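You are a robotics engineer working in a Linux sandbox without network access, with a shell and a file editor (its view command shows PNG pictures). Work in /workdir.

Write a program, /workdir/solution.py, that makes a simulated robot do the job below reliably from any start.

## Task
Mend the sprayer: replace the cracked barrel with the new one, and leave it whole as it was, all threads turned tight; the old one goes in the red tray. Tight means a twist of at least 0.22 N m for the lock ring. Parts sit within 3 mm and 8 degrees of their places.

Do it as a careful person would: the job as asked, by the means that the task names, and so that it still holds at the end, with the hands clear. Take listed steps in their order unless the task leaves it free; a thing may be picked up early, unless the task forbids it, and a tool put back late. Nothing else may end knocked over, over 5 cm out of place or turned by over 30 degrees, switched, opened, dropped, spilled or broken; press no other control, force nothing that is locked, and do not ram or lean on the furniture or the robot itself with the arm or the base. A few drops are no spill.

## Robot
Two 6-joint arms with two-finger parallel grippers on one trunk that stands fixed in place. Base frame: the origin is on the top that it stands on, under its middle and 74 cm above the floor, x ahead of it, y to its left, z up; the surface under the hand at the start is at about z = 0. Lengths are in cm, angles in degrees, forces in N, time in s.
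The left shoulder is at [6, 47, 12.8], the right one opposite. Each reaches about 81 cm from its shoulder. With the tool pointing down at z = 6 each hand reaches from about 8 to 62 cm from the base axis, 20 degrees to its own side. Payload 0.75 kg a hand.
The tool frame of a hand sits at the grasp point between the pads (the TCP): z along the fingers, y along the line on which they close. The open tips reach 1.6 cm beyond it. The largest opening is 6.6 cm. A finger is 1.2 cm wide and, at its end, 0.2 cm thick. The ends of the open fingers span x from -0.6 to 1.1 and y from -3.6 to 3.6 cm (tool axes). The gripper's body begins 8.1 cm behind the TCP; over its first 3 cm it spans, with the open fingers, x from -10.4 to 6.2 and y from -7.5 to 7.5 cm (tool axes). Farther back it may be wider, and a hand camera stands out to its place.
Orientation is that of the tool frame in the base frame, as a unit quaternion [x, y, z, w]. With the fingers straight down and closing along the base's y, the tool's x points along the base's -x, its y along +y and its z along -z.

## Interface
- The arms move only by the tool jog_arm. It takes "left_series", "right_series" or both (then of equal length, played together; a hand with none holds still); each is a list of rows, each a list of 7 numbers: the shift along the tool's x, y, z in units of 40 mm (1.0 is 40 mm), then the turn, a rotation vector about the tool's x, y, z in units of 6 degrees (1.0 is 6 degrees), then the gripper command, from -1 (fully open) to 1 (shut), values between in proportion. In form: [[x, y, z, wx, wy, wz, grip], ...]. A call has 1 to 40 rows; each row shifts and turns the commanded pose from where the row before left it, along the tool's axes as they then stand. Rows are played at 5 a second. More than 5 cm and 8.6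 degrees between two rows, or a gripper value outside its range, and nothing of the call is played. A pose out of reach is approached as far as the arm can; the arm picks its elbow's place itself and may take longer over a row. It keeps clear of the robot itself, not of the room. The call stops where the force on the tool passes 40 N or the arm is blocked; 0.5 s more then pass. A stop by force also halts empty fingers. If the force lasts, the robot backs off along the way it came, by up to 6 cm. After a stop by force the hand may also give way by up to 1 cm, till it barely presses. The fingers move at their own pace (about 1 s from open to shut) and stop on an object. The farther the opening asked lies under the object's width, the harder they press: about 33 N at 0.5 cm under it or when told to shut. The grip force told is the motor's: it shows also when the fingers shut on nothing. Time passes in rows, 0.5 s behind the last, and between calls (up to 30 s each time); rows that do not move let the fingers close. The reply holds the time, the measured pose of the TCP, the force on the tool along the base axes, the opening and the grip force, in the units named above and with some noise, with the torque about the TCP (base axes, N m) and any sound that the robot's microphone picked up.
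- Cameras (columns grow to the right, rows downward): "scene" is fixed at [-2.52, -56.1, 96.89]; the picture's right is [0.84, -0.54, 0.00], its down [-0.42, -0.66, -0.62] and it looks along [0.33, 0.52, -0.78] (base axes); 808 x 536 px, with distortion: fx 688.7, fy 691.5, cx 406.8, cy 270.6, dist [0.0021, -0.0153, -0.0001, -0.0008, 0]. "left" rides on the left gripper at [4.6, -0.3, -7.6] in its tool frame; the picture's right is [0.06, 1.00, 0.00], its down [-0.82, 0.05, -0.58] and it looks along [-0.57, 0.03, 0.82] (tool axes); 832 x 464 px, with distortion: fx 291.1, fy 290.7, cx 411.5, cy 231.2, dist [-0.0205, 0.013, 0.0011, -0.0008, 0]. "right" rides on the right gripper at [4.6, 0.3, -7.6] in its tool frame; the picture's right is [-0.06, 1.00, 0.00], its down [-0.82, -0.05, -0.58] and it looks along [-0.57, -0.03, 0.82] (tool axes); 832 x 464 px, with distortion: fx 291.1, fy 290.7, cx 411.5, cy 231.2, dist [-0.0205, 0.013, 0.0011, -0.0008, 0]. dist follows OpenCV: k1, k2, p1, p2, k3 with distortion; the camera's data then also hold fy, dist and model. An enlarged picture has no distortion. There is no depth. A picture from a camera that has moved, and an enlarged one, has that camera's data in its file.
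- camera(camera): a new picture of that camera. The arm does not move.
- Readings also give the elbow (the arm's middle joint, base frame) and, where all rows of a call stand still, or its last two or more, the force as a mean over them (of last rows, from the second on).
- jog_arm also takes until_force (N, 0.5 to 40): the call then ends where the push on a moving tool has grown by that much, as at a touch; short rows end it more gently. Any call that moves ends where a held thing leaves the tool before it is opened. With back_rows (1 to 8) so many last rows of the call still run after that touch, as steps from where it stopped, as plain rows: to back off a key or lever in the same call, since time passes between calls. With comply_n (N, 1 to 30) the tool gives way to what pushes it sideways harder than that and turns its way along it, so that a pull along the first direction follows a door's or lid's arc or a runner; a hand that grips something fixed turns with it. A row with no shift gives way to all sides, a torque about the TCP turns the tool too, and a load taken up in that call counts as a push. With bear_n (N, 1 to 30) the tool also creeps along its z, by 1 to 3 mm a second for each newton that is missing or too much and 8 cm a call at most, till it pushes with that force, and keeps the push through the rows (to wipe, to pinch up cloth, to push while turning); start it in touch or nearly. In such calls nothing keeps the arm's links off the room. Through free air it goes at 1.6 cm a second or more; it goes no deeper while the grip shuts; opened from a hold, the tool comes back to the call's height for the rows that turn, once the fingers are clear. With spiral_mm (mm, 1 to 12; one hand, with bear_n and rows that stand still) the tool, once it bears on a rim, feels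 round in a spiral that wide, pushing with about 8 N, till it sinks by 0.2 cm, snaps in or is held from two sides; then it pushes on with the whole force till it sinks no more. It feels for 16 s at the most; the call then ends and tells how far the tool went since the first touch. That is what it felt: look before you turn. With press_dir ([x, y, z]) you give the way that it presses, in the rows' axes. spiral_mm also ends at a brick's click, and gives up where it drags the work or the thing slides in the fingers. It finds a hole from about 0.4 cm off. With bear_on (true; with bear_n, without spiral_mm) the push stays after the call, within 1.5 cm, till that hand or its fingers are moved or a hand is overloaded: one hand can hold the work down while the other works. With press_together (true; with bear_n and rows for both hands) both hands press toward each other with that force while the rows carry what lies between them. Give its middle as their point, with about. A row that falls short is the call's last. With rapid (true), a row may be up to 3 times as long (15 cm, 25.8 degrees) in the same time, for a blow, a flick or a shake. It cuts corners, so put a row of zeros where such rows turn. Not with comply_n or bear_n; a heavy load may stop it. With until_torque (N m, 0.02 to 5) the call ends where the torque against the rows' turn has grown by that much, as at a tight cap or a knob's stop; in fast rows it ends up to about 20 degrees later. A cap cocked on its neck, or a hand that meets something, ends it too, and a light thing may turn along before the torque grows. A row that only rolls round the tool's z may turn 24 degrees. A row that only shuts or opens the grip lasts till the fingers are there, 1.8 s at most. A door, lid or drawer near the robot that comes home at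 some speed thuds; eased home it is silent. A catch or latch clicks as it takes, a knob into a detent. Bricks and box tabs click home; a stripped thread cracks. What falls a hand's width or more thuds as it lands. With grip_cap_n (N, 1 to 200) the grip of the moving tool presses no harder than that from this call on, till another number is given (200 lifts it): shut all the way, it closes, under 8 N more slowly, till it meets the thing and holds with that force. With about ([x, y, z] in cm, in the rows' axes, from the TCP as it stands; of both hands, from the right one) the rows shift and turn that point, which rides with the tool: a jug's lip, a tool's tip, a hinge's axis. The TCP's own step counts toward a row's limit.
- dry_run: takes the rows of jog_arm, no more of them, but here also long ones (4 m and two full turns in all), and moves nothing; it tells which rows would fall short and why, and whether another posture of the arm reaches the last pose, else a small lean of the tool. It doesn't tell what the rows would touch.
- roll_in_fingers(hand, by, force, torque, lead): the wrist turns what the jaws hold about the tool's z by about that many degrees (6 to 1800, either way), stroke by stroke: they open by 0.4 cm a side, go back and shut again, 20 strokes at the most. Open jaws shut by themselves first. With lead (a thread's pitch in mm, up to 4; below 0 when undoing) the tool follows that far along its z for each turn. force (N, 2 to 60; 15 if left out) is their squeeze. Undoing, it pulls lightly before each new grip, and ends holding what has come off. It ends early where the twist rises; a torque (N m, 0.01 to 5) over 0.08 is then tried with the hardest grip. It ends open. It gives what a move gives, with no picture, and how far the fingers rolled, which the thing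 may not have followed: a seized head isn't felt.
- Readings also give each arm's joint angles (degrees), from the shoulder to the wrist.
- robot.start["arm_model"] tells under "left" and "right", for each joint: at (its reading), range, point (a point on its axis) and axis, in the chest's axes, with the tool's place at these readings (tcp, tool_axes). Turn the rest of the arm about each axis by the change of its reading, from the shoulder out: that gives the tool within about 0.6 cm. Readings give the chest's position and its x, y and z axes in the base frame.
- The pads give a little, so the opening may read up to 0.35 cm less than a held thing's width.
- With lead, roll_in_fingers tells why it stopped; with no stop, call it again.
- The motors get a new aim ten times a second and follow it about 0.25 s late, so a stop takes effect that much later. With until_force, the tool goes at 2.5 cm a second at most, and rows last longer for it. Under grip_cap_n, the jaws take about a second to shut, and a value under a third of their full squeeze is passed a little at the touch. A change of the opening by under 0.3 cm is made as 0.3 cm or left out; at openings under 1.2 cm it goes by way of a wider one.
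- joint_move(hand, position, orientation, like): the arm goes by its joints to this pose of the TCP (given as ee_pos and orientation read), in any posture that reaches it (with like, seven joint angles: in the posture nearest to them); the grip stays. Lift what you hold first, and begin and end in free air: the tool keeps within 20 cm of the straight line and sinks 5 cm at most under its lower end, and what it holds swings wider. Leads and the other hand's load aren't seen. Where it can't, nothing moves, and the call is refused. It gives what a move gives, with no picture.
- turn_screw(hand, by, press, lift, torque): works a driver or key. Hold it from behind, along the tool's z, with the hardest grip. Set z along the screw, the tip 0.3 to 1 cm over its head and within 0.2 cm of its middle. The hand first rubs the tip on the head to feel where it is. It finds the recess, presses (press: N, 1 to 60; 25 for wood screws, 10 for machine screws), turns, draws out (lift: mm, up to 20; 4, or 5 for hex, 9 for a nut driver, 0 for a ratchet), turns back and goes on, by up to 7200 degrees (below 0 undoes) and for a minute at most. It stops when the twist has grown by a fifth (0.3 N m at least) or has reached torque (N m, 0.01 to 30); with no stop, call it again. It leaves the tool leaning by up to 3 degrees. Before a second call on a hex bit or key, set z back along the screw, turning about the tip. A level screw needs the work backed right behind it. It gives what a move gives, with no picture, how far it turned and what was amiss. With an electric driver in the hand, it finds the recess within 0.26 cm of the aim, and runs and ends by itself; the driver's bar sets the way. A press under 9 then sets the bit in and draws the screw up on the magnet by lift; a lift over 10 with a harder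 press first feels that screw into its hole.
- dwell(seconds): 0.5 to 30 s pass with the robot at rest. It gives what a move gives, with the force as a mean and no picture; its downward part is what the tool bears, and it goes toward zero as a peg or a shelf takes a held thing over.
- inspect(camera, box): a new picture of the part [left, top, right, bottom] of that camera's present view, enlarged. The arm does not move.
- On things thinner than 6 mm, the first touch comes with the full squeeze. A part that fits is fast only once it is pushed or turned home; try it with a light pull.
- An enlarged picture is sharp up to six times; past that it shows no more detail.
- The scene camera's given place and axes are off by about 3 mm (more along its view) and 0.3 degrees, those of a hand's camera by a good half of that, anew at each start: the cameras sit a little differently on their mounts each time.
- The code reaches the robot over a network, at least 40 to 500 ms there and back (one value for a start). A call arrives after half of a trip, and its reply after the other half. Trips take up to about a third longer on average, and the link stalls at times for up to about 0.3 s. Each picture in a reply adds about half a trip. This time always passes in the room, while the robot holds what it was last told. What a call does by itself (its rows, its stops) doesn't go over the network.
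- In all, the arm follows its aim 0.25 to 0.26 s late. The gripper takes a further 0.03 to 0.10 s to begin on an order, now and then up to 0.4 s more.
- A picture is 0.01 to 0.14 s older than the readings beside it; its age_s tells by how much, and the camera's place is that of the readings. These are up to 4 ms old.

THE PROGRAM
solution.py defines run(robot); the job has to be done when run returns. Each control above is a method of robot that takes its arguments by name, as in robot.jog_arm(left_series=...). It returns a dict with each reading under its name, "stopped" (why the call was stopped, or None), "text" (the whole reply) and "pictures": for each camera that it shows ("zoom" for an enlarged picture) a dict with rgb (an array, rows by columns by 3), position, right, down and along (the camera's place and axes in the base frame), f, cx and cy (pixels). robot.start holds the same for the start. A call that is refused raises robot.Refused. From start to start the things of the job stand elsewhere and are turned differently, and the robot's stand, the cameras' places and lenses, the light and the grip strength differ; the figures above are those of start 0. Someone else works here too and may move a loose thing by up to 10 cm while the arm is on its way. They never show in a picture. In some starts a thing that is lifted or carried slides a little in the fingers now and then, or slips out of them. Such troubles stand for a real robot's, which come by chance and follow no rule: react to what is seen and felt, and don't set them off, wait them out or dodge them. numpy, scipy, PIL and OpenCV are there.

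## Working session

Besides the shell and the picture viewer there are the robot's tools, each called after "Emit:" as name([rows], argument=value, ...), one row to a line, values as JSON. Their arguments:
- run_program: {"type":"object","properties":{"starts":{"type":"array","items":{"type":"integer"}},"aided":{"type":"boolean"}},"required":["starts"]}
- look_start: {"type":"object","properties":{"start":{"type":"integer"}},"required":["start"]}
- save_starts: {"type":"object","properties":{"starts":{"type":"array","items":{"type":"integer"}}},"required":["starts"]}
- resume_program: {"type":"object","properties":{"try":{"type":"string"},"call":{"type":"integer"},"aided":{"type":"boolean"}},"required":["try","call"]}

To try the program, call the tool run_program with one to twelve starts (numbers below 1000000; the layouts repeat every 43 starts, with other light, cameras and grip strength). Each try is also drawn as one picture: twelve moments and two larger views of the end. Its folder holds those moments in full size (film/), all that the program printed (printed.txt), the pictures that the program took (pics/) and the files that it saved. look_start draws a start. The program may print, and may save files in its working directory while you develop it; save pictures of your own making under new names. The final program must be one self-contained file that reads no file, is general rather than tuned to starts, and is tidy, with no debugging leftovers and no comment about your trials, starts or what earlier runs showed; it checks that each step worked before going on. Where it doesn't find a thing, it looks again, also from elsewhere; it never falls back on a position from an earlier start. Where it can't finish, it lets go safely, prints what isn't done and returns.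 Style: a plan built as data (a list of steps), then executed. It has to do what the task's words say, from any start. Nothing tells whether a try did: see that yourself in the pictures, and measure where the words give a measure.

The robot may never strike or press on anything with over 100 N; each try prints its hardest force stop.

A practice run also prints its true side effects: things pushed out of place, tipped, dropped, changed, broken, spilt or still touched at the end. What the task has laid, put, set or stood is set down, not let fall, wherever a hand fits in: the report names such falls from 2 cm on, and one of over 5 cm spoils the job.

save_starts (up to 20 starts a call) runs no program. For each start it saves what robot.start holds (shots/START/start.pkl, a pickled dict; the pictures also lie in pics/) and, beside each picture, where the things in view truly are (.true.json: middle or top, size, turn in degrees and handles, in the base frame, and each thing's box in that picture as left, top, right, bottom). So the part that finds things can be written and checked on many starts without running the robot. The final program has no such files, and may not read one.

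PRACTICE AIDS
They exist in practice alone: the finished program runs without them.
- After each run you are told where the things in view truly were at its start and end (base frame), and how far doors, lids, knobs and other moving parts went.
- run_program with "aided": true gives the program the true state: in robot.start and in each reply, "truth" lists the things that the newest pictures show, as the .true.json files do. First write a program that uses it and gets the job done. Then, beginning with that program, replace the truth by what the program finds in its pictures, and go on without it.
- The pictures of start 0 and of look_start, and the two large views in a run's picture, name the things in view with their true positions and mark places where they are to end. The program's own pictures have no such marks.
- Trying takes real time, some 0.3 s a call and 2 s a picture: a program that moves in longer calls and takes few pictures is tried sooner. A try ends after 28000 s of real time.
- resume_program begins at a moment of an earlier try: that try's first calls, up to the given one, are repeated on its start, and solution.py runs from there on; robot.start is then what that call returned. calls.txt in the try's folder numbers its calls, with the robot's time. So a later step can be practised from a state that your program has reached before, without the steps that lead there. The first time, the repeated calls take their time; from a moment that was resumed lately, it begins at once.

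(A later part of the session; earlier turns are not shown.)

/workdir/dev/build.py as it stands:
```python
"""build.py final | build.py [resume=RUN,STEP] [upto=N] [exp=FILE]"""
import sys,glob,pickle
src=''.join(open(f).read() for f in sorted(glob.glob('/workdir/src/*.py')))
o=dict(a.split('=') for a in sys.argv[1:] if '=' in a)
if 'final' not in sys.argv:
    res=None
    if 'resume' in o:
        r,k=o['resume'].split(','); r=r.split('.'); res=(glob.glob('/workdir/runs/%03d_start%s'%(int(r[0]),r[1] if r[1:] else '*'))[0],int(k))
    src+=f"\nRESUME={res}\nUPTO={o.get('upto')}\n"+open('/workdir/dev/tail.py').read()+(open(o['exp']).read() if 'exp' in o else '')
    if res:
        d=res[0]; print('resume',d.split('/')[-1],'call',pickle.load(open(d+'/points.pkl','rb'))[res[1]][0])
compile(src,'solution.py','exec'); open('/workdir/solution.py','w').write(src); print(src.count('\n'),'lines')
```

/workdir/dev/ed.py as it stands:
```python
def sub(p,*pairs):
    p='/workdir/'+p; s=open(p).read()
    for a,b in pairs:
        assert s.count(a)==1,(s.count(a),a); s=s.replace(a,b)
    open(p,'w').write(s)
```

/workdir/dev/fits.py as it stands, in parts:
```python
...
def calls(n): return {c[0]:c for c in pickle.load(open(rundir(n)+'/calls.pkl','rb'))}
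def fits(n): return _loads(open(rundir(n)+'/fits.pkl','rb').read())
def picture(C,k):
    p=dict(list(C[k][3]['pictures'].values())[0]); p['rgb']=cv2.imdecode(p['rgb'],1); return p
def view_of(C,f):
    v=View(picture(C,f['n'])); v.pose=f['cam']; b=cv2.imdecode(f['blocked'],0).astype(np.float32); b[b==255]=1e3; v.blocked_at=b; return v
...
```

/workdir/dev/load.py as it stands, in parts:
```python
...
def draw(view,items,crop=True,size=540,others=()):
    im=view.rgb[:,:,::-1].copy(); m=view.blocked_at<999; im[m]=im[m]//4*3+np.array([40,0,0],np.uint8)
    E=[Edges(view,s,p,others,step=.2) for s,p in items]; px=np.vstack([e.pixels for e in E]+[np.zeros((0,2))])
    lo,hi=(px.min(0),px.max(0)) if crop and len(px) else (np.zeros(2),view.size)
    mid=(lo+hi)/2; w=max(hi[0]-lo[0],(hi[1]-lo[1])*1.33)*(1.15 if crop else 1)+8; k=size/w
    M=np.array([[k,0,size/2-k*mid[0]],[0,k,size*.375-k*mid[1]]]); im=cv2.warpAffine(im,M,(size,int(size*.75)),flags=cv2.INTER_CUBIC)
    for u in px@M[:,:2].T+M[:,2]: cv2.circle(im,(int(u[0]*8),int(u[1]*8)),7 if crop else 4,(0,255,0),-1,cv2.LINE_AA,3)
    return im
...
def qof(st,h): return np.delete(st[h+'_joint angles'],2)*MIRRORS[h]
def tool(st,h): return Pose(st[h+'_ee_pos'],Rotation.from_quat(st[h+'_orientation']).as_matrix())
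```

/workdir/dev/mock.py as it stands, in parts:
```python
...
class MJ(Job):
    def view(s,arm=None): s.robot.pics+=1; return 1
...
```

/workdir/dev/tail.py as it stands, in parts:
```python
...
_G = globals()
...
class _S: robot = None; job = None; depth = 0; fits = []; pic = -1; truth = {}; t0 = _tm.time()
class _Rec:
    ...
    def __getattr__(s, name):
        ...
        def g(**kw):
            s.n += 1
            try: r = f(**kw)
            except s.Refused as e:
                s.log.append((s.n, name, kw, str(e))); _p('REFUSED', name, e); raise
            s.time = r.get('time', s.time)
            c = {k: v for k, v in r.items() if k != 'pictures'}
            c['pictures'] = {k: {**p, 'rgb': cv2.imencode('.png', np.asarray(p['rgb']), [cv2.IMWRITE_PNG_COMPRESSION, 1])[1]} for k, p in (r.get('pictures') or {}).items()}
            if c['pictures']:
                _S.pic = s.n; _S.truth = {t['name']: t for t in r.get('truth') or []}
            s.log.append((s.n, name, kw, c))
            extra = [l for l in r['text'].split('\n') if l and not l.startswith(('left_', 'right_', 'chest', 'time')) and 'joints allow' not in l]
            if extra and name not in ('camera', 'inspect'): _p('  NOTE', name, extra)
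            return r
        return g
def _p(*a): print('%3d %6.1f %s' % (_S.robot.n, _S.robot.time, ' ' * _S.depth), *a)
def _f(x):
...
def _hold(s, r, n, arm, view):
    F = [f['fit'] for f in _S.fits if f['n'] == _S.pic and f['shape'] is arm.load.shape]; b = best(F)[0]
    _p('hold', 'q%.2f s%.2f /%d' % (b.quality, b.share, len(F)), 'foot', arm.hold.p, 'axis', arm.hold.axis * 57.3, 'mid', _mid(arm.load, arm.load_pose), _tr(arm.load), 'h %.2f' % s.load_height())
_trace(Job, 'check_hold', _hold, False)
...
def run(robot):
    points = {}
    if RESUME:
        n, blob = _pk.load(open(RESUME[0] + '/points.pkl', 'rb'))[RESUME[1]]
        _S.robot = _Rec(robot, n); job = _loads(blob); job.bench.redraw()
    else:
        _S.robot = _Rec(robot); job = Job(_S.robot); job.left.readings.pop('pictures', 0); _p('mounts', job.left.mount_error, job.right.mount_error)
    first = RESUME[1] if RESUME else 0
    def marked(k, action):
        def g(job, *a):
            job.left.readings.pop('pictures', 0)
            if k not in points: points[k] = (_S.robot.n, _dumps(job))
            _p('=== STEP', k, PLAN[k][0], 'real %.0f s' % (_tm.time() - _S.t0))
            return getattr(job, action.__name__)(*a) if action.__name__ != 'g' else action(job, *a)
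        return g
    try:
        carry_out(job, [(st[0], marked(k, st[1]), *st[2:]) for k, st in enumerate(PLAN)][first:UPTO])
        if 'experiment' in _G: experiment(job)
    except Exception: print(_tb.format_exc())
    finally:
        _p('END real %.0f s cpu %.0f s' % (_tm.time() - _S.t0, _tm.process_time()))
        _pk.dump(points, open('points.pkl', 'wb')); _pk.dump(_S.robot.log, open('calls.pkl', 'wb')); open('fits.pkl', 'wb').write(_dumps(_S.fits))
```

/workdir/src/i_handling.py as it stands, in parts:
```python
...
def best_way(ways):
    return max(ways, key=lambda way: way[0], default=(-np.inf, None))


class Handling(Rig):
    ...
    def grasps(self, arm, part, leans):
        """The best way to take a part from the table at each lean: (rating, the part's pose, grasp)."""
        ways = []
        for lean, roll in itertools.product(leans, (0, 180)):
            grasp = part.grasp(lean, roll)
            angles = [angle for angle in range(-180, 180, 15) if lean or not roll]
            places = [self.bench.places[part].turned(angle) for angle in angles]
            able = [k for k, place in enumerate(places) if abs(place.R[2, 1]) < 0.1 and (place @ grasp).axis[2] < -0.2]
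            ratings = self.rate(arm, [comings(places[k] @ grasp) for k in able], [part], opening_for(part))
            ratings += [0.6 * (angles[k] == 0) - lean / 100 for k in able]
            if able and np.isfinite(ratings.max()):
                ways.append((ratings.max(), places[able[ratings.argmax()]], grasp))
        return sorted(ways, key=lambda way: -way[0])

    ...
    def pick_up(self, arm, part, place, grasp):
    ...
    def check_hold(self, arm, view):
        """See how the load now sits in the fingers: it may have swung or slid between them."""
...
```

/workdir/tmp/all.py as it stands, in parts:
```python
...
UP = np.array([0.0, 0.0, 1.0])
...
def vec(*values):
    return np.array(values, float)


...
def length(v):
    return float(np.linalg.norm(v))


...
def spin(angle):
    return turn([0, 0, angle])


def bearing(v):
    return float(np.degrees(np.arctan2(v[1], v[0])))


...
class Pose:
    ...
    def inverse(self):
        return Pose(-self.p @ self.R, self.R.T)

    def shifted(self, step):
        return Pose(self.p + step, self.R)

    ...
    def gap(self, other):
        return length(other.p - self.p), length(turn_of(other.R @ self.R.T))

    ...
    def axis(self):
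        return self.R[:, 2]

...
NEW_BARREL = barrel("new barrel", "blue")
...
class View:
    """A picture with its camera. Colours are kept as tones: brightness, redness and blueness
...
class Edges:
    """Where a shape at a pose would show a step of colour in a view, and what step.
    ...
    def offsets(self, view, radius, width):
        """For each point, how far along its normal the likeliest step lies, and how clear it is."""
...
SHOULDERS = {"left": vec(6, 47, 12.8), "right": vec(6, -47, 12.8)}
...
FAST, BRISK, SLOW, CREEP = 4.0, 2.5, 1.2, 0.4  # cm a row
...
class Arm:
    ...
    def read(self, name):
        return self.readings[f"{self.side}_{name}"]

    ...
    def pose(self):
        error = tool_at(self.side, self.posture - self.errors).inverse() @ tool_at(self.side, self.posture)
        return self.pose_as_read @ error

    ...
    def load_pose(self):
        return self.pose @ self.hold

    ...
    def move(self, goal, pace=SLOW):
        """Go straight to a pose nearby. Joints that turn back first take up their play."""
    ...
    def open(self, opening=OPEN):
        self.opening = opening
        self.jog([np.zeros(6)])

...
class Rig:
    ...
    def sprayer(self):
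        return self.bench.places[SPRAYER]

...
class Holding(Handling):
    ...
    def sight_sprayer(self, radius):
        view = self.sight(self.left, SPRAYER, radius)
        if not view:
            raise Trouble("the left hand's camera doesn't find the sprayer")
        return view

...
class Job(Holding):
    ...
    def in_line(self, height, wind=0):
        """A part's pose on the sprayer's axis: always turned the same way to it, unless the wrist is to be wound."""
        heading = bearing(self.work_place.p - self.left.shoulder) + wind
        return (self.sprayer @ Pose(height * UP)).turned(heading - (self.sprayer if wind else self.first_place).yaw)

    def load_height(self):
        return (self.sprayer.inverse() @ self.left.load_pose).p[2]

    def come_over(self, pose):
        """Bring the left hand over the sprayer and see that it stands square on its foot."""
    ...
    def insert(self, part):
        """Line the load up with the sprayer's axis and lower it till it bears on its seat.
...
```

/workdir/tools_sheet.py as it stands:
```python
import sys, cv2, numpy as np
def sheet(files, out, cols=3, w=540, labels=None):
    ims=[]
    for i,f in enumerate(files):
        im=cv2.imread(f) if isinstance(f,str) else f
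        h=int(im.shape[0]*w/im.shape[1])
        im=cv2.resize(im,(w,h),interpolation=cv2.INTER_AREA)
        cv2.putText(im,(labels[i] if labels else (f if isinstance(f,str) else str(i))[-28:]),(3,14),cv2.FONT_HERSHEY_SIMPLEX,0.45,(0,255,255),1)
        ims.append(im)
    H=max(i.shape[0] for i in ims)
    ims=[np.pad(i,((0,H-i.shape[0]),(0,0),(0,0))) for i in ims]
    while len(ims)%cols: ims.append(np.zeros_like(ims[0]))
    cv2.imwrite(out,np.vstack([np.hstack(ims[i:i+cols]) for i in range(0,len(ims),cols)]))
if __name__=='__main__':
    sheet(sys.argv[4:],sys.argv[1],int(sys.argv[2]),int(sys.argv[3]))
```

```bash
cd /workdir/dev; cat ../src/d_vision.py; cat load.py; cat > /tmp/v1.py <<'E'
import sys; sys.path.insert(0,'/workdir/dev')
from fits import *
ims=[];labels=[]
for n,k in (('18.1',168),('18.1',171),('18.4',168)):
    C=calls(n); F=[f for f in fits(n) if f['n']==k and len(f['shape'])<10]
    print(n,k,[(round(f['fit'].quality,2),round(f['fit'].share,2)) for f in F])
    f=max(F,key=lambda f:f['fit'].merit)
    v=view_of(C,f)
    ims.append(draw(v,[(f['shape'],f['fit'].pose)],crop=True,size=600,others=f['others'])); labels.append('%s %d'%(n,k))
sheet(ims,'/workdir/tmp/a.png',3,600,labels)
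E
python3 /tmp/v1.py
```

```text
# ---------------------------------------------------------------- seeing

class View:
    """A picture with its camera. Colours are kept as tones: brightness, redness and blueness
    on a log scale, so that steps between two paints depend little on the light."""

    def __init__(self, picture, correction=Pose()):
        axes = np.array([picture["right"], picture["down"], picture["along"]], float).T
        self.pose = correction @ Pose(picture["position"], Rotation.from_matrix(axes).as_matrix())
        self.focus = vec(picture["f"], picture.get("fy", picture["f"]))
        self.centre = vec(picture["cx"], picture["cy"])
        self.lens = np.array(picture.get("dist", np.zeros(5)), float)
        self.rgb = np.asarray(picture["rgb"])
        self.size = vec(self.rgb.shape[1], self.rgb.shape[0])
        self.blocked_at = np.full(self.rgb.shape[:2], 1e3, np.float32)
        smooth = cv2.GaussianBlur(self.rgb.astype(np.float32), (0, 0), 0.9)
        r, g, b = cv2.split(np.log(smooth + 14))
        self.tones = cv2.merge([0.45 * np.log(smooth.mean(axis=2) + 14), r - g, b - g])

    def bend(self, flat):
        k1, k2, p1, p2, k3 = self.lens
        x, y = flat[..., 0], flat[..., 1]
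        rr = np.minimum(x * x + y * y, 4.0)
        gain = 1 + rr * (k1 + rr * (k2 + rr * k3))
        return np.stack([x * gain + 2 * p1 * x * y + p2 * (rr + 2 * x * x),
                         y * gain + 2 * p2 * x * y + p1 * (rr + 2 * y * y)], axis=-1)

    def project(self, points):
        q = (np.asarray(points, float) - self.pose.p) @ self.pose.R
        flat = (q[..., :2] / np.maximum(q[..., 2:], 0.05)).clip(-4, 4)
        return self.bend(flat) * self.focus + self.centre

    def rays(self, pixels):
        bent = (np.asarray(pixels, float) - self.centre) / self.focus
        flat = bent
        for _ in range(4 if self.lens.any() else 0):
            flat = flat + 0.9 * (bent - self.bend(flat))
        return unit(np.concatenate([flat, np.ones_like(flat[..., :1])], axis=-1) @ self.pose.R.T)

    def scale(self, point):
        """Pixels to the centimetre at that point."""
        return self.focus[0] / max((point - self.pose.p) @ self.pose.axis, 1.0)

    def shows(self, points):
        """Which points are in the picture and not behind the robot."""
        pixels = self.project(points)
        inside = ((pixels > 2) & (pixels < self.size - 3)).all(axis=-1)
        at = np.where(inside[..., None], pixels, 0).astype(int)
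        return inside & (np.linalg.norm(points - self.pose.p, axis=-1) < self.blocked_at[at[..., 1], at[..., 0]])

    def sample(self, pixels):
        """Tones at a table of pixels (rows, columns, 2)."""
        return cv2.remap(self.tones, pixels.astype(np.float32), None, cv2.INTER_LINEAR,
                         borderMode=cv2.BORDER_REPLICATE)

    def block_by_balls(self, balls):
        ranges = np.linalg.norm(balls[:, :3] - self.pose.p, axis=1)
        for k in np.argsort(-ranges):
            centre, radius = balls[k, :3], balls[k, 3]
            if (centre - self.pose.p) @ self.pose.axis > 2 * radius:
                cv2.circle(self.blocked_at, self.project(centre).astype(int).tolist(),
                           int(radius * self.scale(centre)) + 1, float(ranges[k] + radius), -1)

    def block_by_hull(self, points):
        hull = cv2.convexHull(self.project(points).astype(np.int32))
        cv2.fillConvexPoly(self.blocked_at, hull, 0.0)
        cv2.polylines(self.blocked_at, [hull], True, 0.0, int(0.025 * self.focus[0]))


def cast(placed, eye, rays):
    """Depth and paint of what each ray meets first, among (shape, pose) pairs."""
    nearest, paints = np.full(len(rays), np.inf), np.zeros(len(rays), int)
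    for shape, pose in placed:
        start, directions = (eye - pose.p) @ pose.R, rays @ pose.R
        for solid in shape:
            depths = solid.depth(start, directions)
            paints[depths < nearest] = PAINT_NAMES.index(solid.paint)
            nearest = np.minimum(nearest, depths)
    return nearest, paints


class Edges:
    """Where a shape at a pose would show a step of colour in a view, and what step.
    `others` are placed shapes that may hide it or lie behind it."""

    def __init__(self, view, shape, pose, others=(), step=0.25):
        eye, own = view.pose.p, [(shape, pose)]
        outlines = [solid.outline((eye - pose.p) @ pose.R, step) for solid in shape]
        points, along = (np.vstack(column) for column in zip(*outlines))
        world = pose(points)
        reach = np.linalg.norm(world - eye, axis=1)
        front = cast(own, eye, unit(world - eye))[0] > reach - 0.06
        points, along, world, reach = points[front], along[front], world[front], reach[front]
        pixels = view.project(world)
        normals = unit(view.project(world + 0.01 * along @ pose.R.T) - pixels)[:, ::-1] * (-1, 1)
        aside = max(1.5, 0.08 * view.scale(pose.p))
        rays = view.rays(np.vstack([pixels + aside * normals, pixels - aside * normals]))
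        depths, paints = (a.reshape(2, -1) for a in cast(own, eye, rays))
        self.possible = max(1, int((paints[0] != paints[1]).sum()))
        other_depths, other_paints = (a.reshape(2, -1) for a in cast(others, eye, rays))
        paints = np.where(np.isinf(depths), other_paints, paints)
        keep = (paints[0] != paints[1]) & (other_depths > reach - 0.5).all(axis=0) & view.shows(world)
        self.points, self.pixels, self.normals = points[keep], pixels[keep], normals[keep]
        change = PAINT_TONES[paints[0, keep]] - PAINT_TONES[paints[1, keep]]
        self.strength = np.linalg.norm(change, axis=1).clip(0.1, 0.6)
        self.either_way = self.strength < 0.15
        self.change = unit(change)

    def __len__(self):
        return len(self.points)

    @property
    def share(self):
        return min(1.0, len(self) / self.possible)

    def match(self, difference):
        """How well tone differences (edges, cases, 3) agree with the steps that are expected."""
        along = np.einsum("eck,ek->ec", difference, self.change)
        size = np.linalg.norm(difference, axis=2)
        return np.where(self.either_way[:, None], size, 2 * along - size) / self.strength[:, None]

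    def best_shift(self, view, radius):
        """The shift of the whole outline, within `radius` pixels, that fits the picture best."""
        gap = max(1.5, radius / 9)
        line = gap * np.arange(-int(radius / gap + 0.01), int(radius / gap + 0.01) + 1)
        shifts = np.stack(np.meshgrid(line, line), axis=-1).reshape(-1, 2)
        at, out = self.pixels[:, None] + shifts, (gap + 0.5) * self.normals[:, None]
        match = (2 * self.match(view.sample(at + out) - view.sample(at - out))).clip(0, 1)
        scores = np.average(match, axis=0, weights=self.strength)
        return shifts[scores.argmax()], float(scores.max())

    def offsets(self, view, radius, width):
        """For each point, how far along its normal the likeliest step lies, and how clear it is."""
        gap = width / 3
        count = int(radius / gap) + 1
        line = np.arange(-count - 3, count + 4) * gap
        tones = view.sample(self.pixels[:, None] + line[:, None] * self.normals[:, None])
        line = line[3:-3]
        broad = self.match(tones[:, 6:] - tones[:, :-6])
        sharp = self.match(tones[:, 4:-2] - tones[:, 2:-4])
        liking = np.sqrt(broad.clip(0, 1) * sharp.clip(0, None)) * np.exp(-0.5 * (line / radius) ** 2)
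        best = liking[:, 1:-1].argmax(axis=1) + 1
        rows = np.arange(len(self))
        before, peak, after = (sharp[rows, best + k] for k in (-1, 0, 1))
        nudge = (0.5 * (after - before) / np.maximum(2 * peak - before - after, 1e-6)).clip(-1, 1)
        return line[best] + gap * nudge, (2.5 * broad[rows, best]).clip(0, 1)


class Fit:
    """A pose found in a picture: `share` of the outline is in sight, `quality` of that is borne out."""

    def __init__(self, pose, quality=0.0, share=0.0):
        self.pose, self.quality, self.share = pose, quality, share
        self.merit = quality * min(1.0, 0.4 + share)

    def __bool__(self):
        return self.merit > 0.5 and self.share > 0.3


def fit_outline(view, shape, guess, pivot, freedom, radius, others=()):
    """Draw a shape's outline onto the picture's edges, from a guess that may be `radius` off.
    `freedom` is how far the guess is trusted: level shift, height, tilt and yaw about `pivot`."""
    level, height, tilt, yaw = freedom
    trust = np.diag(1 / vec(level, level, height, tilt, tilt, yaw) ** 2)

    def posed(x):
        R = turn(x[3:])
        return Pose(pivot + x[:3] + R @ (guess.p - pivot), R @ guess.R)

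    x = np.zeros(6)
    stages = [("shift", radius)] + [("shift", radius / 3)] * (radius > 2) + [("draw", r) for r in (3, 2, 1.4, 1)]
    for kind, reach in stages:
        edges = Edges(view, shape, posed(x), others)
        if len(edges) < 12:
            return Fit(posed(x))
        scale = view.scale(posed(x)(edges.points).mean(axis=0))
        tight = max(1.2, 0.07 * scale)
        if kind == "shift":
            shift = edges.best_shift(view, reach * scale)[0]
            offsets, clear = edges.normals @ shift, np.ones(len(edges))
            noise, softnesses = 0.15 * reach * scale, [1e3]
        else:
            offsets, clear = edges.offsets(view, 2 * reach * tight, max(1.5, 0.05 * scale))
            noise, softnesses = 0.5 * reach * tight, np.geomspace(2, 0.7, 5) * reach * tight
        goals = edges.pixels + offsets[:, None] * edges.normals

        def misses(x):
            return ((goals - view.project(posed(x)(edges.points))) * edges.normals).sum(axis=1)

        miss = misses(x)
        slope = np.array([(miss - misses(x + 0.01 * e)) / 0.01 for e in np.eye(6)]).T
        for round_, softness in enumerate(softnesses):
            left = miss - slope @ change if round_ else miss
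            weight = clear / (1 + (left / softness) ** 2) ** 2 * 30 / len(edges) / noise ** 2
            change = np.linalg.solve(slope.T @ (weight[:, None] * slope) + trust,
                                     slope.T @ (weight * miss) - trust @ x)
        x = x + change
    borne = clear * (np.abs(misses(x)) < 1.3 * tight)
    return Fit(posed(x), float(np.average(borne, weights=edges.strength + 0.2)), edges.share)
import glob,pickle,sys,json,time
sys.path.insert(0,'/workdir')
def source(upto='z'):
    return ''.join(open(f).read() for f in sorted(glob.glob('/workdir/src/*.py')) if f.split('/')[-1][0]<=upto)
open('/workdir/tmp/all.py','w').write(source())
exec(compile(source(),'/workdir/tmp/all.py','exec'))
np.set_printoptions(precision=2,suppress=True,linewidth=170)
from tools_sheet import sheet
def log(n): return pickle.load(open(glob.glob(f'/workdir/runs/{n:03d}_*')[0]+'/log.pkl','rb'))
def start(s): return pickle.load(open(f'/workdir/shots/{s}/start.pkl','rb'))
def truths(s):
    T={}
    for c in('scene','left','right'):
        for t in json.load(open(f'/workdir/shots/{s}/pics/000_{c}.true.json'))['things']: T[t['name']]=t
    return T
def draw(view,items,crop=True,size=540,others=()):
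    im=view.rgb[:,:,::-1].copy(); m=view.blocked_at<999; im[m]=im[m]//4*3+np.array([40,0,0],np.uint8)
    E=[Edges(view,s,p,others,step=.2) for s,p in items]; px=np.vstack([e.pixels for e in E]+[np.zeros((0,2))])
    lo,hi=(px.min(0),px.max(0)) if crop and len(px) else (np.zeros(2),view.size)
    mid=(lo+hi)/2; w=max(hi[0]-lo[0],(hi[1]-lo[1])*1.33)*(1.15 if crop else 1)+8; k=size/w
    M=np.array([[k,0,size/2-k*mid[0]],[0,k,size*.375-k*mid[1]]]); im=cv2.warpAffine(im,M,(size,int(size*.75)),flags=cv2.INTER_CUBIC)
    for u in px@M[:,:2].T+M[:,2]: cv2.circle(im,(int(u[0]*8),int(u[1]*8)),7 if crop else 4,(0,255,0),-1,cv2.LINE_AA,3)
    return im
def truth(e,name):
    for t in e['truth'] or []:
        if t['name']==name: return t
def qof(st,h): return np.delete(st[h+'_joint angles'],2)*MIRRORS[h]
def tool(st,h): return Pose(st[h+'_ee_pos'],Rotation.from_quat(st[h+'_orientation']).as_matrix())
18.1 168 [(0.6, 0.85), (0.6, 0.85), (0.59, 0.87), (0.61, 0.87), (0.65, 0.83), (0.6, 0.87), (0.55, 0.88), (0.62, 0.87), (0.46, 0.89), (0.61, 0.87)]
18.1 171 [(0.56, 0.85), (0.74, 0.85), (0.5, 0.86), (0.73, 0.85), (0.46, 0.8), (0.55, 0.87), (0.58, 0.85), (0.41, 0.82), (0.74, 0.85), (0.54, 0.81)]
18.4 168 [(0.62, 0.9), (0.62, 0.9), (0.61, 0.89), (0.45, 0.89), (0.65, 0.9), (0.55, 0.9), (0.56, 0.9), (0.55, 0.88), (0.56, 0.89), (0.61, 0.9)]
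```

View /workdir/tmp/a.png

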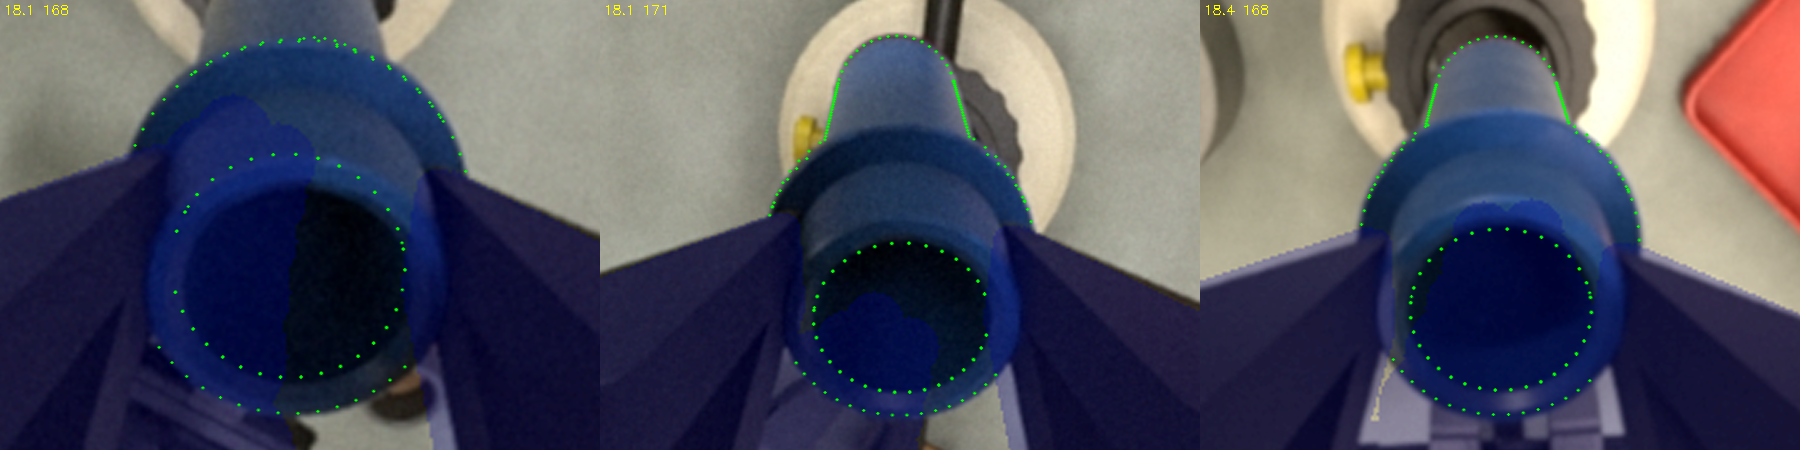

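```bash
cd /workdir/dev; cat >> load.py <<'E'
def draw2(view,shape,pose,size=540,others=()):
    im=view.rgb[:,:,::-1].copy(); im=(255*(im/255.)**.7).astype(np.uint8)
    e=Edges(view,shape,pose,others); px=e.pixels
    scale=view.scale(pose(e.points).mean(axis=0)); tight=max(1.2,.07*scale)
    off,clear=e.offsets(view,2*tight,max(1.5,.05*scale))
    lo,hi=px.min(0),px.max(0); mid=(lo+hi)/2; w=max(hi[0]-lo[0],(hi[1]-lo[1])*1.33)*1.15+8; k=size/w
    M=np.array([[k,0,size/2-k*mid[0]],[0,k,size*.375-k*mid[1]]]); im=cv2.warpAffine(im,M,(size,int(size*.75)),flags=cv2.INTER_CUBIC)
    for u,o,c in zip(px@M[:,:2].T+M[:,2],off,clear):
        col=(0,0,255) if c<.2 else (0,255,255) if c<.6 else (255,0,255) if abs(o)>1.3*tight else (0,255,0)
        cv2.circle(im,(int(u[0]*8),int(u[1]*8)),10,col,-1,cv2.LINE_AA,3)
    return im
E
cat > /tmp/v1.py <<'E'
import sys; sys.path.insert(0,'/workdir/dev')
from fits import *
ims=[];labels=[]
for n,k in (('18.1',168),('18.4',168),('18.5',163),('18.6',162),('18.8',163),('18.10',159)):
    C=calls(n); F=[f for f in fits(n) if f['n']==k and len(f['shape'])<10]
    f=F[0]
    v=view_of(C,f)
    ims.append(draw2(v,f['shape'],f['fit'].pose,size=600,others=f['others'])); labels.append('%s %d'%(n,k))
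sheet(ims,'/workdir/tmp/a.png',3,600,labels)
E
python3 /tmp/v1.py
```

```text
(no output)
```

View /workdir/tmp/a.png

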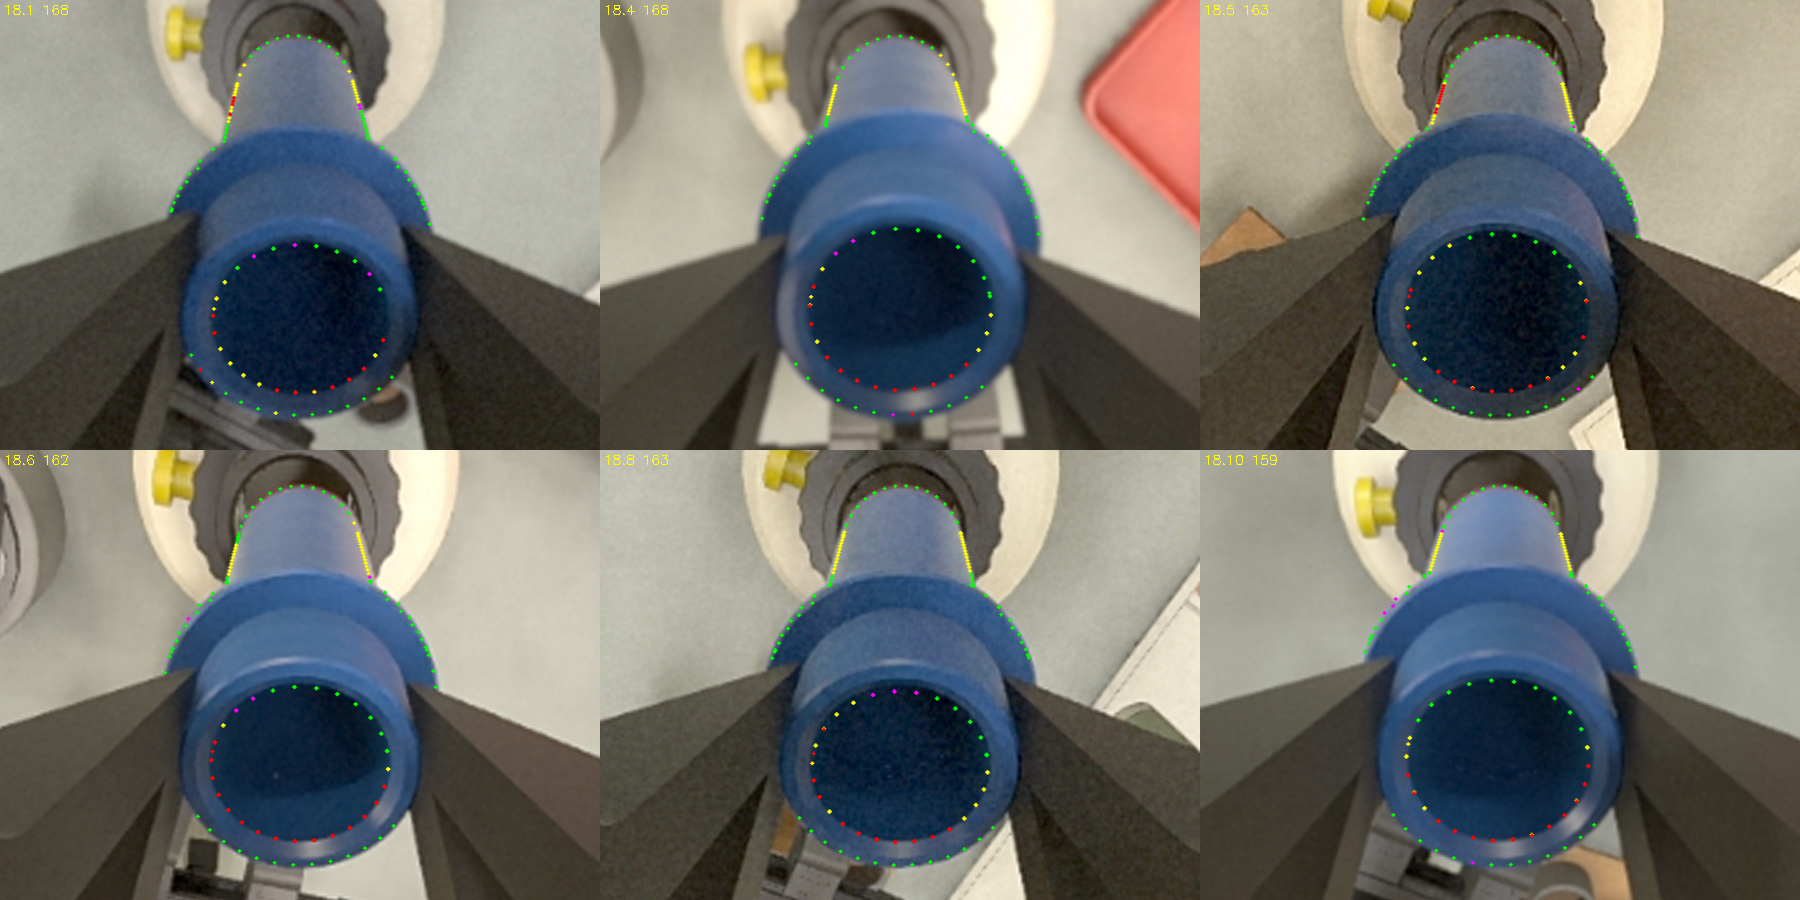

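```bash
cd /workdir/dev; cat > t20.py <<'E'
"""foot offset along an insertion: t20.py RUN.START picture_call last_call"""
from fits import *
for n,k,last in [a.split(',') for a in sys.argv[1:]]:
    k,last=int(k),int(last)
    C=calls(n); FF=[f for f in fits(n) if f['n']==k]
    sp=max([f for f in FF if len(f['shape'])>=10],key=lambda f:f['fit'].merit)['fit'].pose
    f=max([f for f in FF if len(f['shape'])<10],key=lambda f:f['fit'].merit); part=f['fit'].pose
    def tl(k):
        while 'left_ee_pos' not in C[k][3]: k-=1
        return tool(C[k][3],'left'),C[k][3]
    t0=tl(k)[0]; pic=picture(C,k); v=View(pic); corr=f['cam']@v.pose.inverse()
    hold=(corr@t0).inverse()@part
    hd=spin(bearing(sp.p-SHOULDERS['left']))
    print('##',n,'sprayer tilt',(sp.axis@hd)[:2]*57.3)
    for j in range(k,last+1):
        if C[j][1]!='jog_arm' and j!=k: continue
        t,r=tl(j); P=corr@t@hold; rel=P.p-sp.p; h=rel@sp.axis; off=(rel-h*sp.axis)@hd
        print(j,{a:b for a,b in C[j][2].items() if 'series' not in a and a!='press_dir'},'foot out/side',off[:2],'h %.2f'%h,'tilt',(P.axis@hd)[:2]*57.3,'F',np.array(r['left_contact_force'])@hd,'q',qof(r,'left'))
E
python3 t20.py 18.1,171,183 18.4,168,179 18.5,163,174 18.7,161,169 18.6,162,168 18.10,159,166
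```

```text
## 18.1 sprayer tilt [-0.01  0.36]
171 {'camera': 'left'} foot out/side [-1.93 -0.7 ] h 17.40 tilt [12.83  3.8 ] F [-2.4  0.6 -1.8] q [-60.5  22.5  49.9  -5.4 121.7  -0.3]
172 {} foot out/side [-0.16  0.29] h 16.21 tilt [1.48 0.28] F [13.75  0.5   5.2 ] q [-61.8  11.7  66.8  -1.1 104.3  -1. ]
173 {} foot out/side [ 0.18 -0.26] h 16.62 tilt [-0.05  0.87] F [13.02  0.2   5.6 ] q [-62.2  10.7  67.2  -1.6 103.1  -1.9]
174 {} foot out/side [ 0.01 -0.1 ] h 16.74 tilt [-0.21  0.91] F [14.55  0.52  5.7 ] q [-61.9  10.2  67.7  -1.7 103.1  -1.7]
175 {} foot out/side [ 0.05 -0.05] h 16.40 tilt [-0.21  0.91] F [13.83  0.23  6.5 ] q [-61.8  10.2  68.4  -1.7 102.5  -1.6]
176 {'bear_n': 4.0} foot out/side [ 0.12 -0.  ] h 14.32 tilt [-1.13  0.91] F [ 9.54  0.25 10.  ] q [-61.9   8.5  74.7  -1.7  96.9  -1.5]
177 {'bear_n': 4.0} foot out/side [0.11 0.01] h 14.32 tilt [-1.7   0.98] F [-5.37 -0.09 -2.  ] q [-61.9   7.8  75.6  -1.7  96.   -1.5]
178 {'bear_n': 5.0, 'spiral_mm': 4} foot out/side [-0.3  -0.23] h 13.71 tilt [-2.19  0.7 ] F [12.58  1.91  8.2 ] q [-62.5   6.3  78.8  -1.3  93.9  -1.8]
179 {} foot out/side [-0.34 -0.24] h 13.69 tilt [-2.6   0.73] F [10.93  2.45 12.  ] q [-62.5   5.8  79.4  -1.3  93.3  -1.8]
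180 {'bear_n': 4.0} foot out/side [-0.36 -0.25] h 13.67 tilt [-3.11  0.7 ] F [ 5.68  1.73 12.6 ] q [-62.6   5.3  80.2  -1.3  92.6  -1.8]
181 {'bear_n': 5.0, 'spiral_mm': 7} foot out/side [-0.63 -0.25] h 13.29 tilt [-2.79  1.54] F [-7.12 -3.58  4.9 ] q [-61.8   4.9  81.4  -2.2  92.1  -0.7]
182 {} foot out/side [-0.61 -0.26] h 13.28 tilt [-2.84  1.65] F [-3.32 -3.67 12.1 ] q [-61.8   5.   81.4  -2.3  92.1  -0.7]
183 {'bear_n': 4.0} foot out/side [-0.54 -0.23] h 13.29 tilt [-2.67  1.61] F [ 3.08 -3.79 17.2 ] q [-61.8   5.2  81.1  -2.3  92.2  -0.4]
## 18.4 sprayer tilt [ 0.03 -0.31]
168 {'camera': 'left'} foot out/side [0.04 0.15] h 17.64 tilt [-0.12 -0.77] F [1.16 0.18 5.1 ] q [-79.5  13.4  61.    3.1 105.7  -5.4]
169 {} foot out/side [ 0.11 -0.05] h 16.53 tilt [ 0.39 -0.5 ] F [13.67 -0.92  7.2 ] q [-79.5  13.5  63.2   2.8 103.9  -5.4]
170 {} foot out/side [ 0.02 -0.05] h 16.55 tilt [ 0.19 -0.07] F [15.14 -0.7   7.  ] q [-79.2  13.1  63.6   2.4 103.7  -5.4]
171 {} foot out/side [-0.04 -0.05] h 16.33 tilt [ 0.19 -0.07] F [15.98 -0.04  7.1 ] q [-79.2  12.8  64.5   2.4 103.1  -5.4]
172 {'bear_n': 4.0} foot out/side [-0.02 -0.1 ] h 14.29 tilt [-0.62 -0.  ] F [11.44 -0.38 10.7 ] q [-79.1  11.   70.9   2.3  97.7  -5.3]
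173 {'bear_n': 4.0} foot out/side [ 0.09 -0.09] h 14.29 tilt [-1.52 -0.01] F [-2.51  0.18  0.8 ] q [-79.1  10.2  72.    2.3  96.5  -5.3]
174 {'bear_n': 5.0, 'spiral_mm': 4} foot out/side [ 0.53 -0.11] h 13.75 tilt [-2.42 -0.34] F [ 9.82  1.76 13.1 ] q [-79.3   9.9  73.6   2.7  94.4  -6.6]
175 {} foot out/side [ 0.43 -0.08] h 13.72 tilt [-2.5  -0.42] F [10.97  1.95 18.3 ] q [-79.4   9.6  74.1   2.7  94.1  -6.9]
176 {'bear_n': 4.0} foot out/side [ 0.12 -0.13] h 13.69 tilt [-2.09 -0.37] F [-2.23  3.18  7.  ] q [-79.5   9.5  74.3   2.7  94.4  -7.2]
177 {'bear_n': 5.0, 'spiral_mm': 7} foot out/side [-0.47 -0.5 ] h 13.05 tilt [-1.7   0.08] F [ 7.11 -2.19  7.1 ] q [-79.6   8.6  76.7   2.3  93.3  -9.2]
178 {} foot out/side [-0.45 -0.5 ] h 13.04 tilt [-1.78  0.16] F [ 9.51 -2.46 14.9 ] q [-79.5   8.5  76.8   2.2  93.2  -9. ]
179 {'bear_n': 4.0} foot out/side [-0.45 -0.49] h 13.01 tilt [-2.1   0.19] F [ 7.74 -1.6  16.9 ] q [-79.5   8.2  77.4   2.1  92.7  -8.7]
## 18.5 sprayer tilt [-0.22  0.24]
163 {'camera': 'left'} foot out/side [-0.03  0.05] h 17.59 tilt [-0.05  0.04] F [0.69 0.17 3.6 ] q [-58.4   9.8  66.9  -2.7 102.5 -16.7]
164 {} foot out/side [0.06 0.03] h 16.38 tilt [0.14 0.17] F [13.67 -0.09  6.3 ] q [-58.4   9.6  69.5  -2.8 100.2 -16.3]
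165 {} foot out/side [-0.05 -0.05] h 16.64 tilt [-0.24  0.32] F [14.15 -0.84  4.6 ] q [-58.4   9.1  69.7  -2.9 100.2 -16.3]
166 {} foot out/side [-0.16 -0.05] h 16.48 tilt [-0.08  0.29] F [11.7  -0.66  5.5 ] q [-58.4   9.1  70.1  -2.9 100.1 -16.3]
167 {'bear_n': 4.0} foot out/side [ 0.02 -0.05] h 15.15 tilt [-1.11  0.56] F [ 9.59 -0.11  7.9 ] q [-58.4   7.8  74.4  -3.   96.1 -16.2]
168 {'bear_n': 4.0} foot out/side [ 0.05 -0.04] h 15.16 tilt [-1.68  0.58] F [ 7.36 -0.53 12.8 ] q [-58.3   7.1  75.3  -3.   95.1 -16.3]
169 {'bear_n': 5.0, 'spiral_mm': 4} foot out/side [ 0.03 -0.02] h 14.33 tilt [-2.85  0.45] F [ 0.4 -0.7  0.5] q [-58.5   5.6  78.9  -2.9  92.  -16.5]
170 {} foot out/side [ 0.08 -0.01] h 14.34 tilt [-3.11  0.41] F [ 6.76 -0.17 11.4 ] q [-58.5   5.4  79.1  -2.9  91.6 -16.6]
171 {'bear_n': 4.0} foot out/side [0.22 0.  ] h 14.33 tilt [-3.84  0.45] F [-5.62 -0.85 -0.7 ] q [-58.5   4.9  79.9  -2.8  90.6 -16.6]
172 {'bear_n': 5.0, 'spiral_mm': 7} foot out/side [-0.03 -0.23] h 13.59 tilt [-4.29  1.13] F [ 3.97 -0.96 18.2 ] q [-58.4   3.9  82.7  -3.4  88.4 -15.9]
173 {} foot out/side [ 0.   -0.17] h 13.41 tilt [-4.48  1.  ] F [ 2.72 -2.66 19.2 ] q [-58.3   3.6  83.3  -3.4  87.8 -15.8]
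174 {'bear_n': 4.0} foot out/side [-0.01 -0.16] h 13.39 tilt [-4.23  1.03] F [ 4.4  -2.38 15.7 ] q [-58.3   3.9  82.9  -3.4  88.2 -15.8]
## 18.7 sprayer tilt [0.03 0.18]
161 {'camera': 'left'} foot out/side [0.24 0.17] h 17.55 tilt [-0.37  0.49] F [-0.68  0.47  2.6 ] q [-68.9  11.1  64.9  -2.2 104.5  -4.4]
162 {} foot out/side [-0.   -0.02] h 16.52 tilt [0.48 0.12] F [14.9  -0.09  6.1 ] q [-69.5  11.   67.   -1.9 103.3  -4.8]
163 {} foot out/side [-0.08 -0.02] h 16.58 tilt [0.34 0.31] F [15.71  0.36  7.6 ] q [-69.4  10.6  67.6  -2.  102.9  -4.9]
164 {} foot out/side [-0.04 -0.03] h 16.24 tilt [0.18 0.33] F [14.77 -0.15  7.  ] q [-69.4  10.4  68.4  -2.  102.2  -4.9]
165 {'bear_n': 4.0} foot out/side [0.09 0.01] h 14.46 tilt [-0.97  0.34] F [ 5.65 -0.28  5.5 ] q [-69.4   8.7  74.2  -2.   96.9  -5. ]
166 {'bear_n': 4.0} foot out/side [0.15 0.02] h 14.43 tilt [-1.61  0.43] F [ 5.08 -0.39 11.8 ] q [-69.4   8.   75.2  -2.   95.9  -5.1]
167 {'bear_n': 5.0, 'spiral_mm': 4} foot out/side [0.49 0.34] h 7.21 tilt [-1.61  0.43] F [-0.39  0.68  0.1 ] q [-69.3   8.4  88.5  -2.1  82.3  -4.5]
168 {} foot out/side [0.59 0.34] h 7.23 tilt [-1.87  0.38] F [ 4.65 -0.12  8.2 ] q [-69.3   8.4  88.5  -2.   82.1  -4.5]
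169 {'bear_n': 4.0} foot out/side [0.67 0.33] h 7.22 tilt [-2.03  0.41] F [ 7.04  0.59 10.1 ] q [-69.3   8.4  88.5  -2.   81.8  -4.5]
## 18.6 sprayer tilt [-0.66 -0.47]
162 {'camera': 'left'} foot out/side [0.12 0.08] h 17.56 tilt [-0.81 -0.48] F [ 1.79 -0.2   4.3 ] q [-81.2  12.   64.1   5.  102.8  -5.8]
163 {} foot out/side [-0.05 -0.13] h 16.51 tilt [-0.17 -0.36] F [14.45 -0.31  6.4 ] q [-81.2  12.   66.1   4.7 101.5  -5.7]
164 {} foot out/side [-0.06 -0.08] h 16.58 tilt [-0.67 -0.49] F [16.09 -0.18  7.5 ] q [-81.3  11.4  66.9   4.9 100.8  -5.6]
165 {} foot out/side [-0.03 -0.06] h 16.28 tilt [-0.76 -0.56] F [16.37 -0.33  5.9 ] q [-81.3  11.2  67.7   5.  100.1  -5.6]
166 {'bear_n': 4.0} foot out/side [-0.06 -0.37] h 11.82 tilt [-0.78 -0.56] F [13.59 -1.18  4.7 ] q [-81.2  10.3  77.6   4.8  91.1  -5.6]
167 {'bear_n': 4.0} foot out/side [ 0.01 -0.57] h 7.86 tilt [-1.43 -0.35] F [ 5.6  -1.05  4.8 ] q [-80.9  10.1  85.4   4.8  82.8  -5.8]
168 {'bear_n': 4.0} foot out/side [ 0.14 -0.59] h 7.25 tilt [-1.91 -0.31] F [ 1.97 -1.55  5.8 ] q [-80.9  10.   86.8   4.8  81.1  -5.9]
## 18.10 sprayer tilt [-0.11 -0.44]
159 {'camera': 'left'} foot out/side [0.26 0.03] h 17.69 tilt [ 0.11 -1.54] F [2.25 0.02 4.9 ] q [-71.2  13.3  62.4   5.5 105.9   0.6]
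160 {} foot out/side [ 0.03 -0.16] h 16.37 tilt [ 0.25 -0.49] F [15.49 -0.48  6.9 ] q [-70.5  12.3  66.5   4.4 103.    0.6]
161 {} foot out/side [-0.08 -0.04] h 16.47 tilt [ 0.11 -0.3 ] F [ 0.77  0.36 -6.4 ] q [-70.2  11.9  66.7   4.2 102.9   0.9]
162 {} foot out/side [ 0.4  -0.01] h 16.75 tilt [-1.19 -0.2 ] F [16.39 -0.07  7.9 ] q [-70.1  11.4  66.9   4.1 101.9   0.9]
163 {'bear_n': 4.0} foot out/side [ 0.41 -0.18] h 12.37 tilt [-1.38  0.08] F [14.85 -0.78  5.3 ] q [-69.7  10.   77.3   3.8  92.9   0.9]
164 {'bear_n': 4.0} foot out/side [ 0.49 -0.35] h 8.35 tilt [-1.68 -0.11] F [10.46 -1.4   4.5 ] q [-69.6   9.8  85.3   3.9  84.7   0.7]
165 {'bear_n': 4.0} foot out/side [ 0.62 -0.49] h 7.19 tilt [-2.48  0.06] F [ 8.44 -2.26  8.6 ] q [-69.6   9.5  87.9   3.9  81.7   0.7]
166 {'bear_n': 4.0} foot out/side [ 0.62 -0.49] h 7.18 tilt [-2.47  0.05] F [ 5.33 -1.43  7.4 ] q [-69.6   9.5  87.9   3.9  81.6   0.6]
```

```bash
cd /workdir/dev; cat ed.py; python3 - <<'E'
from ed import sub
sub('/workdir/dev/tail.py',
("def _p(*a): print('%3d %6.1f %s' % (_S.robot.n, _S.robot.time, ' ' * _S.depth), *a)",
 "_TR = []\ndef _p(*a): _TR.append(' '.join(map(str, ('%3d %6.1f %s' % (_S.robot.n, _S.robot.time, ' ' * _S.depth), *a))))\n_print = print\ndef print(*a):\n    _p('PRINT', *a)\n    if not str(a[0]).startswith('done'): _print(*a)"),
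("'h %.2f' % s.load_height())","'h %.2f' % (s.sprayer.inverse() @ arm.load_pose).p[2])"),
("and 'joints allow' not in l]","and 'joints allow' not in l and not l.startswith('stops so far')]"),
("        _pk.dump(points, open(","        open('trace.txt', 'w').write('\\n'.join(_TR) + '\\n'); _pk.dump(points, open("),
)
E
cat > x20.py <<'E'

def experiment(job):
    arm, part = job.left, NEW_BARREL
    rating, *way = best_way(job.grasps(arm, part, [0]))
    job.pick_up(arm, part, *way)
    hd = spin(bearing(job.work_place.p - arm.shoulder))
    def goal(h, off=(0, 0)): return job.in_line(h).shifted(hd @ vec(*off, 0)) @ arm.hold.inverse()
    def state(tag):
        P = arm.load_pose; rel = P.p - job.sprayer(15.8 * UP)
        _p('@@', tag, 'foot', (rel @ hd)[:2], 'h %.2f' % job.load_height(), 'tilt', (P.axis @ hd)[:2] * 57.3, 'F', np.array(arm.read('contact_force')) @ hd)
    def line_up(h, off):
        for _ in range(5):
            g = goal(h, off); e = (g @ arm.hold).p - arm.load_pose.p
            if length(e[:2]) < 0.05 and abs(e[2]) < 0.3 and arm.pose.gap(g)[1] < 0.7: break
            arm.move(g)
    job.come_over(goal(part.mouth + 2.5))
    for off in ((0, 0), (.15, 0), (-.15, 0), (0, .15), (0, -.15), (.3, 0), (-.3, 0), (0, .3), (0, -.3), (0, 0)):
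        line_up(part.mouth + 1.6, off)
        job.check_hold(arm, job.sight_sprayer(0.8))
        line_up(part.mouth + 0.6, off); state('start %s' % (off,))
        h = part.mouth + 0.6
        while h > 12.6:
            h -= 0.45
            arm.move(goal(h, off), CREEP); state('  step %.2f' % h)
            if job.load_height() > h + 0.35: state('  STUCK'); job.check_hold(arm, job.sight_sprayer(0.8)); break
        arm.move(goal(part.mouth + 1.9, off))
E
sed -i 's/range(-180, 180, 15) if lean/range(-180, 180, 15) if lean/' ../src/i_handling.py; python3 build.py resume=18.4,8 upto=8 exp=x20.py
```

```text
def sub(p,*pairs):
    p='/workdir/'+p; s=open(p).read()
    for a,b in pairs:
        assert s.count(a)==1,(s.count(a),a); s=s.replace(a,b)
    open(p,'w').write(s)
resume 018_start4 call 152
1909 linesTraceback (most recent call last):
  File "<stdin>", line 2, in <module>
  File "/workdir/dev/ed.py", line 2, in sub
    p='/workdir/'+p; s=open(p).read()
                       ~~~~^^^
FileNotFoundError: [Errno 2] No such file or directory: '/workdir//workdir/dev/tail.py'
```

```bash
cd /workdir/dev; python3 - <<'E'
from ed import sub
sub('dev/tail.py',
("def _p(*a): print('%3d %6.1f %s' % (_S.robot.n, _S.robot.time, ' ' * _S.depth), *a)",
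 "_TR = []\ndef _p(*a): _TR.append(' '.join(map(str, ('%3d %6.1f %s' % (_S.robot.n, _S.robot.time, ' ' * _S.depth), *a))))\n_print = print\ndef _print2(*a):\n    _p('PRINT', *a)\n    if not str(a[0]).startswith('done'): _print(*a)"),
("    points = {}\n","    points = {}; _G['print'] = _print2\n"),
("'h %.2f' % s.load_height())","'h %.2f' % (s.sprayer.inverse() @ arm.load_pose).p[2])"),
("and 'joints allow' not in l]","and 'joints allow' not in l and not l.startswith('stops so far')]"),
("        _pk.dump(points, open(","        open('trace.txt', 'w').write('\\n'.join(_TR) + '\\n'); _pk.dump(points, open("),
)
E
python3 build.py resume=18.4,8 upto=8 exp=x20.py
```

```text
resume 018_start4 call 152
1914 lines
```

Emit:
resume_program(try="018_start4", call=152, aided=true)

```text
start 4: the program ran to its end; ended at 471 s after 168 calls; force stops 0; side effects: hs barrel is still touched; hs tank is still touched; picture: runs/019_start4/film.png
truly, at the start (base frame, cm): hand sprayer middle [23.2, -13.6, 7.9], turned -69.0 degrees; barrel middle [37.1, -16.9, 5.3], turned -42.0 degrees; dosing cup middle [23.1, -13.5, 18.5], turned -69.0 degrees; lock ring middle [23.1, -13.5, 15.9], turned -69.0 degrees; scrap top [31.7, 7.3, 0.4], turned -112.0 degrees; trap funnel middle [27.9, -50.0, 2.2], turned -90.0 degrees; trap roof middle [43.4, -50.0, 0.9], turned -90.0 degrees; trap bucket middle [34.4, -65.0, 4.3], turned -90.0 degrees
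truly, at the end (base frame, cm): hand sprayer middle [13.5, 6.6, 7.9], turned -66.0 degrees; barrel middle [13.5, 6.7, 22.0], turned -27.0 degrees; pump plunger middle [33.9, 31.9, 4.5], turned -20.0 degrees; dosing cup middle [36.1, 19.7, 2.1], turned -51.0 degrees; lock ring middle [25.9, 33.3, 1.3], turned 29.0 degrees; cracked barrel middle [31.7, 7.3, 5.7], turned -42.0 degrees; scrap top [31.7, 7.3, 0.4], turned -112.0 degrees; red tray middle [31.7, 7.3, 1.2], turned -112.0 degrees; leaflet middle [59.3, -11.5, 13.3], turned -90.0 degrees
```

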